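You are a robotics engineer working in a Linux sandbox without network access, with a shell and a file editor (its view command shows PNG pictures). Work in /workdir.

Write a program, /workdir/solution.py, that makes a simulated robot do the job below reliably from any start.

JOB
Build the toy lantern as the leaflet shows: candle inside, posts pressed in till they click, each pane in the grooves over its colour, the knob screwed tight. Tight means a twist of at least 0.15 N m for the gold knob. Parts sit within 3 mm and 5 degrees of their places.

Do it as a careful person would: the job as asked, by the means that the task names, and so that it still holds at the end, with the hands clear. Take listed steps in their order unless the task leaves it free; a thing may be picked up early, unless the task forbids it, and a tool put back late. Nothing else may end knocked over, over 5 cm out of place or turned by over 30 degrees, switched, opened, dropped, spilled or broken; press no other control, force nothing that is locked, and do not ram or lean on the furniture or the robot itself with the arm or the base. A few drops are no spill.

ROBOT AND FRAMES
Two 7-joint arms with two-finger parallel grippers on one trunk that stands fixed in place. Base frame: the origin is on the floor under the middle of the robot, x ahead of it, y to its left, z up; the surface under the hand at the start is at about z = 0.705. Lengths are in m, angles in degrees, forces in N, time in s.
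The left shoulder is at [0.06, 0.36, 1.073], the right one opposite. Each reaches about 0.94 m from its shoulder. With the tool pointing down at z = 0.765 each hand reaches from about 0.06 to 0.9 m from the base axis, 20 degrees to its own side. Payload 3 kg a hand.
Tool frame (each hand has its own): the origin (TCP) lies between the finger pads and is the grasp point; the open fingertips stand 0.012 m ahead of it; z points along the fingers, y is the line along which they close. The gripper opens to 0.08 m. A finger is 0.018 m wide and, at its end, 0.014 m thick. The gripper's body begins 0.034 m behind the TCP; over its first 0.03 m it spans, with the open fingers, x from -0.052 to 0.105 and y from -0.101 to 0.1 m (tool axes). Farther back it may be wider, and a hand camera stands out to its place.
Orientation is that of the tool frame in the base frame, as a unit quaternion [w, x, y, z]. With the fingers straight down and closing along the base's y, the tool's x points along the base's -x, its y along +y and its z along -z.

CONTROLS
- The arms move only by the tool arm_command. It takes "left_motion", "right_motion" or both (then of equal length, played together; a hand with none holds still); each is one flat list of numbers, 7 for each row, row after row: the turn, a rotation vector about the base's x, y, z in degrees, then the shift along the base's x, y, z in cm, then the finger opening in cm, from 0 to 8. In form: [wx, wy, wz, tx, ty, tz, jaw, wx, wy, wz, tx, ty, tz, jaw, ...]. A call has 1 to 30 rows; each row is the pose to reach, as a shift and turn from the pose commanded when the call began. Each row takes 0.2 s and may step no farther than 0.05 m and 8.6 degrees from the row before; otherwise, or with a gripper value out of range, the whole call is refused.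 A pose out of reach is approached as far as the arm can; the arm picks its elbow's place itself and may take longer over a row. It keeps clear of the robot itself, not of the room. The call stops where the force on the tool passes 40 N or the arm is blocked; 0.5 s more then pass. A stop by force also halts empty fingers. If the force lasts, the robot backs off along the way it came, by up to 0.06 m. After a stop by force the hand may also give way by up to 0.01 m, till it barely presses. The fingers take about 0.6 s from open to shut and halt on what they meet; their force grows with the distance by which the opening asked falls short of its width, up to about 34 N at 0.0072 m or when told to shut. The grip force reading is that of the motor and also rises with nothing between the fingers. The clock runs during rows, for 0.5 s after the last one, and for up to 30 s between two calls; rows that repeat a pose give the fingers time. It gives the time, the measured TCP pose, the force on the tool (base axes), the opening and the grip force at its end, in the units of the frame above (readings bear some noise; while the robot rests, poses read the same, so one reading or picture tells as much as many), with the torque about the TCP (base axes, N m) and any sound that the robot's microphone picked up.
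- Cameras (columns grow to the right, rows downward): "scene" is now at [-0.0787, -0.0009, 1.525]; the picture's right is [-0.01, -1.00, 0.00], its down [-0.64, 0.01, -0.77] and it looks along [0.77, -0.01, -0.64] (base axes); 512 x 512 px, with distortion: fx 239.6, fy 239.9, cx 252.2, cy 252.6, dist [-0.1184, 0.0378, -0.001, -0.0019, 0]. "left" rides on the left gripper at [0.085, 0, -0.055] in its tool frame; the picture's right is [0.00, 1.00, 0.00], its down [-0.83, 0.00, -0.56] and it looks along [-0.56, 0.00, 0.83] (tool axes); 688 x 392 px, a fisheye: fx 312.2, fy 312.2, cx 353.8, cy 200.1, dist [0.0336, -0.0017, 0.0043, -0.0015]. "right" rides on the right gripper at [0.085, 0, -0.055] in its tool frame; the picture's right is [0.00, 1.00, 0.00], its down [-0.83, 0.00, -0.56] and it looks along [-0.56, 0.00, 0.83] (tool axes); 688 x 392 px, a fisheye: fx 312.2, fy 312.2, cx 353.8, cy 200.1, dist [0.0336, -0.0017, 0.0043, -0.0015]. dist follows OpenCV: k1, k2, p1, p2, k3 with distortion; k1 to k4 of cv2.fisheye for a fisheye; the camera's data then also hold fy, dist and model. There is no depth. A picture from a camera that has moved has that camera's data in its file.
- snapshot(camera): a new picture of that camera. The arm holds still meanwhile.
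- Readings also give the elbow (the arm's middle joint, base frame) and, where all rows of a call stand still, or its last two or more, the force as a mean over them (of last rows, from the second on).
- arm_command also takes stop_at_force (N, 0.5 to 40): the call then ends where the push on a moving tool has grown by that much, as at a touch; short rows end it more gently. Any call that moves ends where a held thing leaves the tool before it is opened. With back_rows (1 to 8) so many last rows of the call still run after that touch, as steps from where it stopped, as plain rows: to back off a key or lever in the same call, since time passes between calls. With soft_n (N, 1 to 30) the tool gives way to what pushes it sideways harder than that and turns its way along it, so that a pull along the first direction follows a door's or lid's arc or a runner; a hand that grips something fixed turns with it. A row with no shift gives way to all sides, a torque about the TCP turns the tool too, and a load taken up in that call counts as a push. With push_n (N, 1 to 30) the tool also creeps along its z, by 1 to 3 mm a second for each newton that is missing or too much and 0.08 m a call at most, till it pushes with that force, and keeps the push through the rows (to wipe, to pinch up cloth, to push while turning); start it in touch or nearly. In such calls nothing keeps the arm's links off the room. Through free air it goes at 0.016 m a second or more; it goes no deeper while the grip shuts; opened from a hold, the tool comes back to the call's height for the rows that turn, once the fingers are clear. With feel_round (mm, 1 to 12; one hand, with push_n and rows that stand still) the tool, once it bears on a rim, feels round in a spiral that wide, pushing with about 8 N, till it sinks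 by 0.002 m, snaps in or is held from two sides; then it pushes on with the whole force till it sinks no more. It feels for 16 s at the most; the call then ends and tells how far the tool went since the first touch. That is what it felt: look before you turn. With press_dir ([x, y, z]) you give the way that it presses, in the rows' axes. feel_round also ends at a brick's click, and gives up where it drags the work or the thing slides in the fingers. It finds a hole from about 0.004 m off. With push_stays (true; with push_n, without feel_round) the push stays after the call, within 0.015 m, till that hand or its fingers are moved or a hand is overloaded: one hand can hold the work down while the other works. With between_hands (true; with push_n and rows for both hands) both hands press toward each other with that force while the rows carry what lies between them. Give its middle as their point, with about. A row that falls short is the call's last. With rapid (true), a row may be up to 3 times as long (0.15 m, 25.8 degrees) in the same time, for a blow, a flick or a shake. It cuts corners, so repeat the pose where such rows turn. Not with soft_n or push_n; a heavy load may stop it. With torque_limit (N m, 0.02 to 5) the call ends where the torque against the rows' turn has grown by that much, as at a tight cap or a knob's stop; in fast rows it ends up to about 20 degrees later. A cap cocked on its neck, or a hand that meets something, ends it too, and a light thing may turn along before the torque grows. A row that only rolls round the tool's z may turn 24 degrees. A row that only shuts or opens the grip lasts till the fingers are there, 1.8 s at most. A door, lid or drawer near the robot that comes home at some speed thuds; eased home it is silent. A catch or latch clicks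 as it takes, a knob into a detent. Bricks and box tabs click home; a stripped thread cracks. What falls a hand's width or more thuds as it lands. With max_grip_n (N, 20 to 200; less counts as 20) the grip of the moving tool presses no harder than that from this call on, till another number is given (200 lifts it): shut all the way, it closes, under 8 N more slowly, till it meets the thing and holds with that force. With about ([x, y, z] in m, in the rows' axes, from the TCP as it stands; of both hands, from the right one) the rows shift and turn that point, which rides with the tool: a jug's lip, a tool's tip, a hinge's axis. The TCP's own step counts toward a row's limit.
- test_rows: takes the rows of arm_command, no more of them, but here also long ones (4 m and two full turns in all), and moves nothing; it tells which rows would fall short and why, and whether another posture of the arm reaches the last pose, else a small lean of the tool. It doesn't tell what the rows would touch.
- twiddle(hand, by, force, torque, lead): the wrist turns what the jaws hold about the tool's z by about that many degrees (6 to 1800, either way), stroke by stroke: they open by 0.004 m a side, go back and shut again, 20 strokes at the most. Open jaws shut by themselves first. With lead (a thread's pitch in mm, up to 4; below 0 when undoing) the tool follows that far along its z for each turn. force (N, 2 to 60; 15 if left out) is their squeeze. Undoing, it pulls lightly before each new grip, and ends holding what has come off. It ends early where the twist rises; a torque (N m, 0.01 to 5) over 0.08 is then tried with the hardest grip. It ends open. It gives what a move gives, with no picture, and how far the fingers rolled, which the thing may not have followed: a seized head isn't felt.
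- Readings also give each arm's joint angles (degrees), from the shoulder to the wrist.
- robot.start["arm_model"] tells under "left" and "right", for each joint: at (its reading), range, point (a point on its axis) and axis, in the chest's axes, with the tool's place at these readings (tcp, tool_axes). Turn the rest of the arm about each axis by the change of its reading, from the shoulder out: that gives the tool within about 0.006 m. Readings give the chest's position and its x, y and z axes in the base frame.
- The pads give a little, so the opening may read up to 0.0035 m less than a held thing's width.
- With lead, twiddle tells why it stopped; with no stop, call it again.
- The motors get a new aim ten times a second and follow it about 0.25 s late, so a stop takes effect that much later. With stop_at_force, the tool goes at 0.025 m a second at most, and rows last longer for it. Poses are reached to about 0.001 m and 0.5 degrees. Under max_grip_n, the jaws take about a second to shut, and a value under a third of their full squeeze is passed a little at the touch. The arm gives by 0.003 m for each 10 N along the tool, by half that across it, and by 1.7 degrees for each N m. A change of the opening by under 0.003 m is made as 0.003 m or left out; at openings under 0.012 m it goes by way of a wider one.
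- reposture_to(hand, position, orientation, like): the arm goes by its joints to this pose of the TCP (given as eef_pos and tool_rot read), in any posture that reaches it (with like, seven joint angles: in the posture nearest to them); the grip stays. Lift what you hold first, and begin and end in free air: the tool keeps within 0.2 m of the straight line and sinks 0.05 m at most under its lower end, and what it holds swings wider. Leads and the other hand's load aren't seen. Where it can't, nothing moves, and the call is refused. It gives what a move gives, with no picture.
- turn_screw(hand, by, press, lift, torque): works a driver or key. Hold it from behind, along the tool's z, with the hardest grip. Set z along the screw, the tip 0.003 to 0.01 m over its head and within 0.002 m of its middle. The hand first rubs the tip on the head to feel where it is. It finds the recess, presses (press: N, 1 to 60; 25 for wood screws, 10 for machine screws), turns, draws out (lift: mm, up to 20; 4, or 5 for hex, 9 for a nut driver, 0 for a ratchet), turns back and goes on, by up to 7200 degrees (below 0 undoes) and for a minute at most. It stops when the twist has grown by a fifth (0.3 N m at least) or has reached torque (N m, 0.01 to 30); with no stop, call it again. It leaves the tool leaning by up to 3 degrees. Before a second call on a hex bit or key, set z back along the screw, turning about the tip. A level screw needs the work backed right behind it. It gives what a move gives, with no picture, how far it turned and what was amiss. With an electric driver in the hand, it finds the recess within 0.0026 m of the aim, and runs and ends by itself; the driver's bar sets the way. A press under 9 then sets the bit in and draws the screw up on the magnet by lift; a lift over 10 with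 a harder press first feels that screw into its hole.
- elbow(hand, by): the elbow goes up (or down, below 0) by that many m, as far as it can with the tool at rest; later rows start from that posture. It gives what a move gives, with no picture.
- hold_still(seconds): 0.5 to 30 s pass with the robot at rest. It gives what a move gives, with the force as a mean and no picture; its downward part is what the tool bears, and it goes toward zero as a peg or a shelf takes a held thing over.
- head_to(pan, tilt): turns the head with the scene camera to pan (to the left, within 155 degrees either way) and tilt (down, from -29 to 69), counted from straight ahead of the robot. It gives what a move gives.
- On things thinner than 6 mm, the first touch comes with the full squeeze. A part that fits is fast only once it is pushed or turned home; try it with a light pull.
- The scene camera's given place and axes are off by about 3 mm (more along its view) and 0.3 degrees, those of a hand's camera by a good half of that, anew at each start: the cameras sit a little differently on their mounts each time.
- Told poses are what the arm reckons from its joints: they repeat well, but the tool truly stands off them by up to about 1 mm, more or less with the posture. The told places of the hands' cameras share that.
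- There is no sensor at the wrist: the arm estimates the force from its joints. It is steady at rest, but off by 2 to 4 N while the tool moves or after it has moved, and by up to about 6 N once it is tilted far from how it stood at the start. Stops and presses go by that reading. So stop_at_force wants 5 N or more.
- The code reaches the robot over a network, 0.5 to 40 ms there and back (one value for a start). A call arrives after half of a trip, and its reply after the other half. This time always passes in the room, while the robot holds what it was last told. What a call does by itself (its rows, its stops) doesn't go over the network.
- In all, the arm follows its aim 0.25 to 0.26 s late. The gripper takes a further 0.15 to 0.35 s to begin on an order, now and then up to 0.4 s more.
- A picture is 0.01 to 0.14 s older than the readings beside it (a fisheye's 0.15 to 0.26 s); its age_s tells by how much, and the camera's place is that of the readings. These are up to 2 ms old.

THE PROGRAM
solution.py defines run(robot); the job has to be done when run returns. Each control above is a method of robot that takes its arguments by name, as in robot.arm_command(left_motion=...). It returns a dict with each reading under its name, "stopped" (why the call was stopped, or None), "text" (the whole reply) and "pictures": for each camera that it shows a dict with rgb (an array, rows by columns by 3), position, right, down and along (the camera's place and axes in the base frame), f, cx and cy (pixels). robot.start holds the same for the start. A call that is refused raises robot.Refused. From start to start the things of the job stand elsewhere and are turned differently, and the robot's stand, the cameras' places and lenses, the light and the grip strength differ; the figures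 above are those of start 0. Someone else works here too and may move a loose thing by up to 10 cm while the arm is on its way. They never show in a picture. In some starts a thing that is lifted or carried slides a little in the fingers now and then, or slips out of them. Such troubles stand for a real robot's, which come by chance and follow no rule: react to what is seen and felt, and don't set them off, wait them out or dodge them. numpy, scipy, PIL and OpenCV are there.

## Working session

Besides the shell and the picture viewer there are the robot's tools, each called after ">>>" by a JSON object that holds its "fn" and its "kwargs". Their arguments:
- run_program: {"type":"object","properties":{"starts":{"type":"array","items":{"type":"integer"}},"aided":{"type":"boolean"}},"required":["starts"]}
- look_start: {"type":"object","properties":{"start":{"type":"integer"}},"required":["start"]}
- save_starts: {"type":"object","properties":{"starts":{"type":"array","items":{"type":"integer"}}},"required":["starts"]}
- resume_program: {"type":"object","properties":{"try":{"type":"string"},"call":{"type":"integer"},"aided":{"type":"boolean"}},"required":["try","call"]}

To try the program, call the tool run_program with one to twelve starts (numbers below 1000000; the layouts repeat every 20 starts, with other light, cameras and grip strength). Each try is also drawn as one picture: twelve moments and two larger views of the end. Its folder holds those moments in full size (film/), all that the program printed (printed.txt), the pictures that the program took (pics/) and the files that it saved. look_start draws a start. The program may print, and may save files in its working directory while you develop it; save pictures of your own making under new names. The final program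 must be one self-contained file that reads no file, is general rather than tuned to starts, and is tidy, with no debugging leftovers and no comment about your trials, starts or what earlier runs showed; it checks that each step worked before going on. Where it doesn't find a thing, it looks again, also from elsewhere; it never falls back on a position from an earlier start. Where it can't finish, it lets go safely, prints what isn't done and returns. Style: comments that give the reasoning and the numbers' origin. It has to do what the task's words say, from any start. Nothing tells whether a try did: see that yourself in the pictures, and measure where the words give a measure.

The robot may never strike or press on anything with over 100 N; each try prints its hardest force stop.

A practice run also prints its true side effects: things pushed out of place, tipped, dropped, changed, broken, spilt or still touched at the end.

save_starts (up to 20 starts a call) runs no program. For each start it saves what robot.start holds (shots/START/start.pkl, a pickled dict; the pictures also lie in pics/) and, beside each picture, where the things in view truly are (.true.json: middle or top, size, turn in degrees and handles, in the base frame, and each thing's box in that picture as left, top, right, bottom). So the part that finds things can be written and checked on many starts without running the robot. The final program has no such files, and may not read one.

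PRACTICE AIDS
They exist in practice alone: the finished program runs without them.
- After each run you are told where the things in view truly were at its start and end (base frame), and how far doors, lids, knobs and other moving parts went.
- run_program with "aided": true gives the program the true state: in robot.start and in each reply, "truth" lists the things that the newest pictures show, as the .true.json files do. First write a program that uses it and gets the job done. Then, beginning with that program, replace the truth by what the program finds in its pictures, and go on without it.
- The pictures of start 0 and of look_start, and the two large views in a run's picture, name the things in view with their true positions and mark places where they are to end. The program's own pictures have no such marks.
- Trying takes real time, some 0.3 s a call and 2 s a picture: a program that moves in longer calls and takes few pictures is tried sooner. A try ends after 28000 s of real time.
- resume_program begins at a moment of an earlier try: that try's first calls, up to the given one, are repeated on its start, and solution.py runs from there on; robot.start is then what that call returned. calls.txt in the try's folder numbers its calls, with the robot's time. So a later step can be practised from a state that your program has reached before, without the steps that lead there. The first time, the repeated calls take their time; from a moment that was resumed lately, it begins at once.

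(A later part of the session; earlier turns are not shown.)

View /tmp/a.png

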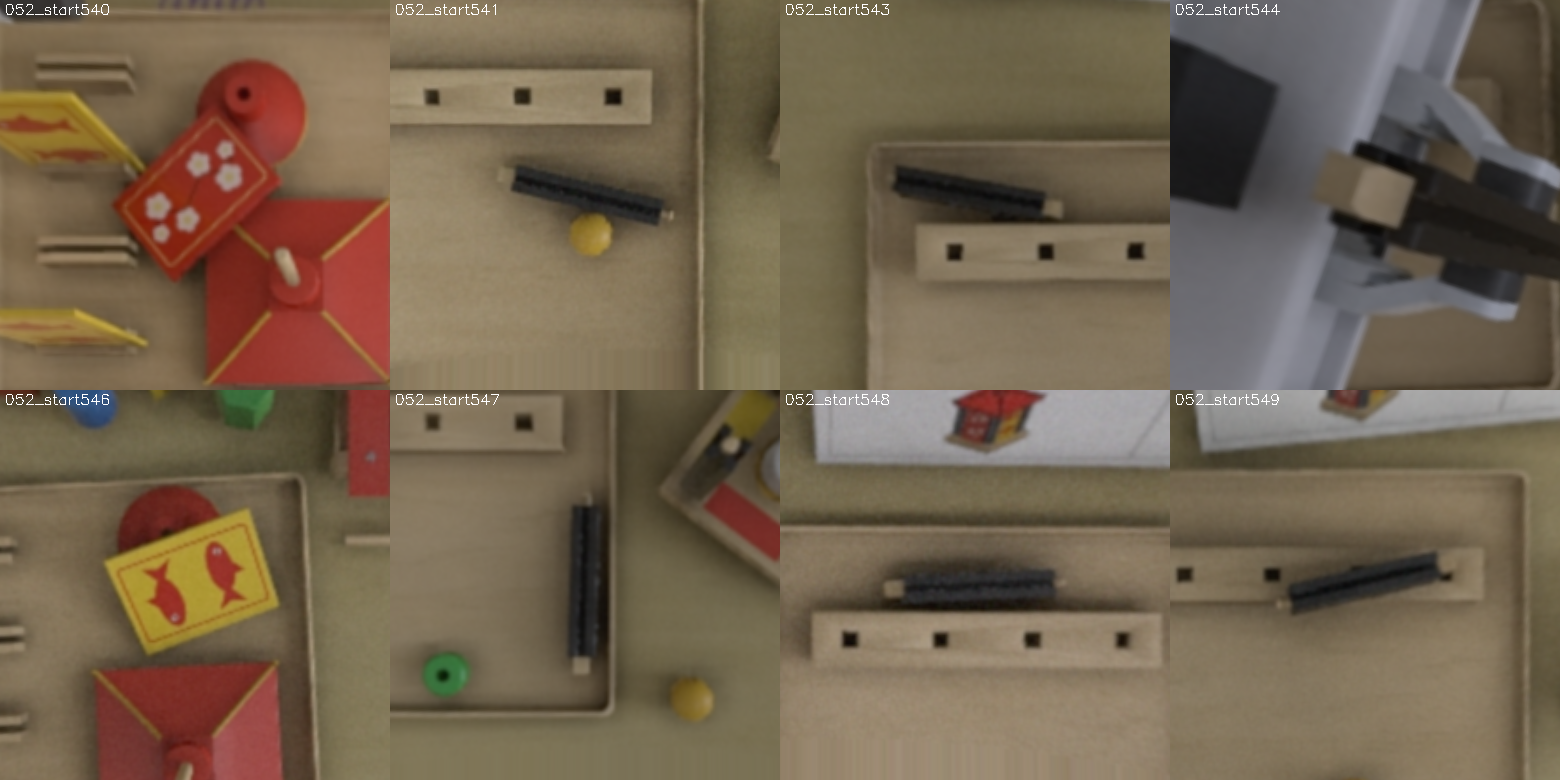

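```bash
cd /workdir && show(){ awk -v n=$2 '/^> build_in/{k++} k>=n' runs/$1/log.txt | grep -v -E "find_lantern|^> survey|^> find_parts| 10[12][0-9]\.[0-9] " | sed -E 's/ (red pane|yellow pane)\[.*//; s/ G .*//; s/ Tz [-0-9.]+//' | cut -c1-150 | head -$3; }; show 052_start541 5 52; echo; show 052_start548 5 48
```

```text
> build_in post 
> fetch post 
> drag_clear post 
> sight left post
    c226 t352 l [664.6 50.8 882.8 0.1 0.2 -65.3] F -0.1 -1.0 -0.1 w 2.0   
   refine post [55] [676.5 101.4 718.7 0.0 -0.0 -14.0] d [-0.2 0.2 -2.2 0.0 -0.2 0.0] 0.77
   fit sight [55] [676.5 101.3 718.6 0.1 -0.2 -14.0] d [0.0 -0.1 0.1 0.1 0.0 0.1] 0.77
    c229 t354 l [664.2 52.3 882.6 -0.1 0.3 -29.7] F 0.6 -0.7 0.4 w 2.0   
    c230 t357 l [663.9 52.6 809.0 0.1 0.2 -29.9] F 0.3 -0.5 0.9 w 2.0   
    c231 t361 l [664.8 52.8 754.4 -0.1 0.1 -29.9] F -1.4 -0.8 1.1 w 2.0   
   refine post [55, 56] [676.0 101.0 718.6 0.0 -0.0 -13.6] d [-0.4 -0.0 0.5 0.0 0.5 0.0] 0.84
   fit sight [56] [676.1 101.0 718.4 -0.2 0.0 -13.6] d [0.1 -0.2 0.0 -0.2 -0.0 0.0] 0.92
< sight True 
    c233 t364 l [664.8 52.0 741.0 -0.0 -0.1 -30.2] F -0.4 -0.1 0.8 w 2.0 row 10 (left hand): TOUCH  
    c234 t365 l [665.0 52.0 741.0 -0.0 -0.1 -30.2] F -2.8 1.2 7.0 w 2.0   
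    c235 t367 l [661.1 58.8 740.9 -0.1 -0.4 -30.3] F 1.3 -4.1 7.1 w 2.0   
    c236 t368 l [656.2 68.1 740.8 -0.1 -0.4 -30.3] F 1.0 -4.8 6.8 w 2.0   
    c237 t369 l [650.6 76.5 740.8 -0.1 -0.4 -30.3] F 1.3 -5.1 6.7 w 2.0   
    c238 t370 l [649.6 78.4 750.9 -0.0 -0.1 -30.3] F -1.1 -0.8 0.6 w 2.0   
< find_parts True post[662.1 125.2 718.5 0.0 -0.0 -13.4]FALLEN
> drag_clear post 
> sight left post
    c266 t428 l [650.0 76.1 881.2 0.2 0.2 -35.2] F 0.4 0.8 -0.3 w 2.0   
   refine post [65] [662.3 126.2 718.6 0.0 -0.0 -13.3] d [0.0 0.0 -1.1 0.0 0.1 0.0] 0.98
   fit sight [65] [662.4 126.1 718.4 0.2 -0.2 -13.2] d [0.0 -0.1 0.0 0.2 0.1 0.2] 0.98
    c269 t429 l [652.0 77.5 881.2 -0.2 -0.1 0.1] F 0.0 0.1 1.7 w 2.0   
    c270 t433 l [650.3 77.5 808.0 -0.2 -0.1 -0.1] F 0.0 -0.4 0.7 w 2.0   
    c271 t436 l [651.4 77.3 754.7 -0.1 0.3 0.5] F -0.1 0.1 0.4 w 2.0   
   refine post [65, 66] [663.1 125.8 718.2 0.0 -0.0 -13.2] d [0.9 -0.4 0.2 0.0 0.1 0.0] 0.95
   fit sight [66] [663.0 125.7 718.6 -0.0 -0.1 -13.4] d [-0.1 0.4 0.1 -0.0 -0.1 0.1] 0.92
< sight True 
    c273 t440 l [651.9 77.1 740.8 0.3 0.3 -0.1] F -0.8 0.3 0.2 w 2.0 row 10 (left hand): TOUCH  
    c274 t442 l [651.7 77.0 740.7 0.1 0.1 -0.1] F -3.9 1.4 8.4 w 1.6   
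    c275 t443 l [648.4 73.3 740.8 0.1 -0.1 -0.0] F 2.4 3.3 7.2 w 1.6   
    c276 t444 l [642.9 67.4 740.9 0.1 -0.1 -0.0] F 3.1 3.0 7.6 w 1.6   
    c277 t445 l [640.4 67.3 750.6 0.3 0.2 -0.1] F -0.2 -0.7 -0.8 w 2.0   
< find_parts True post[651.6 114.3 718.6 0.0 -0.0 -13.6]FALLEN
> sight left post
    c307 t505 l [648.4 98.4 881.3 0.3 0.1 -68.7] F -0.1 1.7 0.2 w 28.1   
   refine post [75] [652.1 116.0 718.7 0.0 -0.0 -13.5] d [0.0 0.1 -1.8 0.0 0.1 0.0] 0.89
   fit sight [75] [652.1 115.8 718.6 0.3 -0.1 -13.5] d [0.0 -0.1 0.2 0.3 0.1 0.1] 0.89
    c310 t507 l [648.5 100.9 881.5 0.0 0.0 -103.6] F 0.3 -1.1 0.6 w 28.1   
    c311 t510 l [648.6 99.8 808.3 0.0 0.0 -103.4] F 0.6 -0.6 0.7 w 28.1   
    c312 t514 l [647.9 101.2 755.0 0.0 0.0 -103.8] F -0.6 -0.6 0.5 w 28.1   
   refine post [75, 76] [652.1 116.0 718.7 0.0 -0.0 -13.6] d [-0.0 0.1 0.0 0.0 -0.0 0.0] 0.60
   fit sight [76] [652.1 116.0 718.8 0.0 -0.2 -13.8] d [0.0 0.0 0.0 0.0 -0.3 0.2] 0.31
< sight False 
< find_parts True post[651.9 115.2 717.8 -0.8 0.2 -13.7]FALLEN
> sight left post
    c343 t574 l [648.0 101.1 881.5 -0.6 -0.3 -68.7] F 0.4 0.5 -0.9 w 28.5   
   refine post [85] [652.1 116.2 718.6 0.0 -0.0 -13.5] d [-0.0 0.8 -1.0 0.8 0.1 0.0] 0.88
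   fit sight [85] [652.1 116.0 718.6 0.4 -0.2 -13.5] d [0.0 -0.1 0.2 0.4 0.1 0.1] 0.88

> build_in post 
> fetch post 
> drag_clear post 
> sight left post
    c190 t274 l [651.7 194.9 882.2 0.1 0.1 -65.1] F 1.9 0.2 -0.5 w 1.9   
   refine post [45] [648.7 245.4 718.8 0.0 0.0 2.1] d [-0.1 0.3 -0.5 0.0 -0.1 0.0] 0.73
   fit sight [45] [648.7 245.2 718.7 0.3 0.3 2.1] d [-0.0 -0.0 0.2 0.3 0.0 -0.3] 0.71
    c193 t275 l [650.7 195.5 882.0 -0.2 0.2 -30.1] F 1.2 1.0 -0.3 w 1.9   
    c194 t279 l [651.0 195.7 808.1 -0.2 0.2 -30.2] F 0.5 0.0 0.3 w 1.9   
    c195 t282 l [650.0 195.1 755.0 -0.2 0.2 -30.1] F 1.3 -0.9 0.1 w 1.9   
   refine post [45, 46] [648.6 245.1 718.8 0.0 0.0 2.2] d [-0.1 0.0 0.3 0.0 0.1 0.0] 0.83
   fit sight [46] [648.8 245.1 718.5 -0.3 -0.4 2.0] d [0.2 -0.3 -0.0 -0.3 -0.2 0.4] 0.89
< sight True 
    c197 t287 l [650.6 195.5 740.3 0.1 0.1 -29.8] F 0.2 0.6 1.4 w 1.9 row 10 (left hand): TOUCH  
    c198 t288 l [650.7 195.5 740.3 0.1 -0.0 -29.8] F -2.6 1.7 8.2 w 1.9   
    c199 t289 l [645.8 197.6 740.6 0.1 -0.3 -29.8] F 3.4 -3.4 6.5 w 1.9   
    c200 t290 l [638.4 201.7 740.5 0.1 -0.1 -29.8] F 1.7 -1.9 4.4 w 1.9   
    c201 t291 l [637.4 203.1 751.5 0.1 0.1 -29.8] F 0.5 0.3 -0.6 w 1.9   
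< find_parts True post[636.0 249.3 722.3 82.6 29.4 -4.0]FALLEN
> drag_clear post 
> sight left post
    c229 t348 l [636.2 199.6 881.4 0.0 0.3 -64.9] F 0.1 0.0 0.4 w 3.0   
   refine post [55] [633.9 257.3 740.5 88.1 39.0 4.1] d [-14.5 12.0 -6.7 5.3 6.0 0.5] 0.70
   fit sight [55] [633.9 257.1 740.6 88.1 39.0 4.2] d [-0.1 0.1 0.1 0.0 0.0 0.1] 0.70
    c232 t350 l [634.6 207.3 882.2 0.1 0.2 -29.7] F -0.6 1.0 0.7 w 3.0   
    c233 t352 l [634.0 207.1 822.9 0.3 0.2 -30.0] F 0.2 0.5 1.2 w 3.0   
    c234 t355 l [634.3 207.8 780.0 -0.2 -0.2 -30.0] F -1.2 -0.4 0.6 w 3.0   
   refine post [55, 56] [635.6 251.2 718.1 0.0 0.0 2.2] d [16.3 -14.7 7.7 -4.4 -1.4 43.3] 0.62
   fit sight [56] [635.6 251.2 718.1 -0.1 -0.0 2.2] d [-0.1 0.0 -0.0 -0.1 -0.1 0.0] 0.95
    c237 t356 l [637.7 201.5 780.5 0.3 0.3 -29.9] F -0.7 1.0 -0.6 w 3.0   
    c238 t359 l [637.9 201.0 754.0 -0.3 -0.2 -30.0] F 0.3 1.0 -1.9 w 3.0   
   refine post [56, 57] [635.2 251.3 718.5 0.0 0.0 2.2] d [-0.4 0.5 -0.1 0.0 -0.0 0.0] 0.94
   fit sight [57] [635.2 251.3 718.5 -0.0 0.1 2.3] d [0.0 0.0 0.0 -0.0 0.0 -0.1] 0.88
< sight True 
    c240 t363 l [637.5 201.6 740.1 -0.2 0.3 -30.0] F -0.8 -0.5 1.4 w 3.0 row 9 (left hand): TOUCH  
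    c241 t364 l [637.6 201.6 740.0 -0.1 0.1 -30.0] F -3.4 -0.1 7.9 w 3.0   
    c242 t365 l [638.3 209.8 740.0 -0.2 0.1 -30.3] F -0.3 -2.2 6.7 w 2.6   
    c243 t366 l [638.7 219.1 740.0 -0.2 0.1 -30.3] F 1.3 -2.6 7.8 w 2.6   
    c244 t368 l [638.8 230.0 740.1 -0.3 -0.1 -30.1] F 1.6 -4.1 6.8 w 2.6   
    c245 t369 l [638.9 239.7 740.1 -0.2 0.1 -30.1] F -1.7 -4.7 7.0 w 2.6   
    c246 t370 l [638.7 250.2 740.0 -0.2 0.1 -30.1] F -0.5 -3.0 6.2 w 2.6   
    c247 t372 l [638.7 260.1 740.1 -0.2 0.1 -30.1] F -0.3 -6.1 7.8 w 2.6   
    c248 t373 l [637.3 261.7 749.5 -0.2 0.2 -30.0] F 0.2 -0.3 -1.3 w 3.0   
< find_parts True post[636.7 307.1 719.0 0.0 0.0 2.6]FALLEN
> drag_clear post 
> sight left post
    c278 t432 l [639.0 257.8 882.2 0.2 0.0 -64.9] F -0.6 0.1 -0.1 w 2.2   
   refine post [66] [627.2 315.4 790.3 27.3 3.4 3.6] d [-9.1 71.3 -8.7 27.4 0.1 -1.7] 0.63
```

```bash
cd /workdir; ls; wc -l src/*.py; cat dev/build.sh
```

```text
__pycache__
dev
old
pics
runs
shots
solution.py
src
start0
tools_show.py
  411 src/a_geom.py
   91 src/b_parts.py
  323 src/c_hand.py
  378 src/d_scene.py
  615 src/e_job.py
 1818 total
#!/bin/bash
cd /workdir
if [ "$1" = final ]; then cat src/*.py > solution.py; else cat src/*.py dev/hooks.py $1 > solution.py; fi
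python3 -m py_compile solution.py
```

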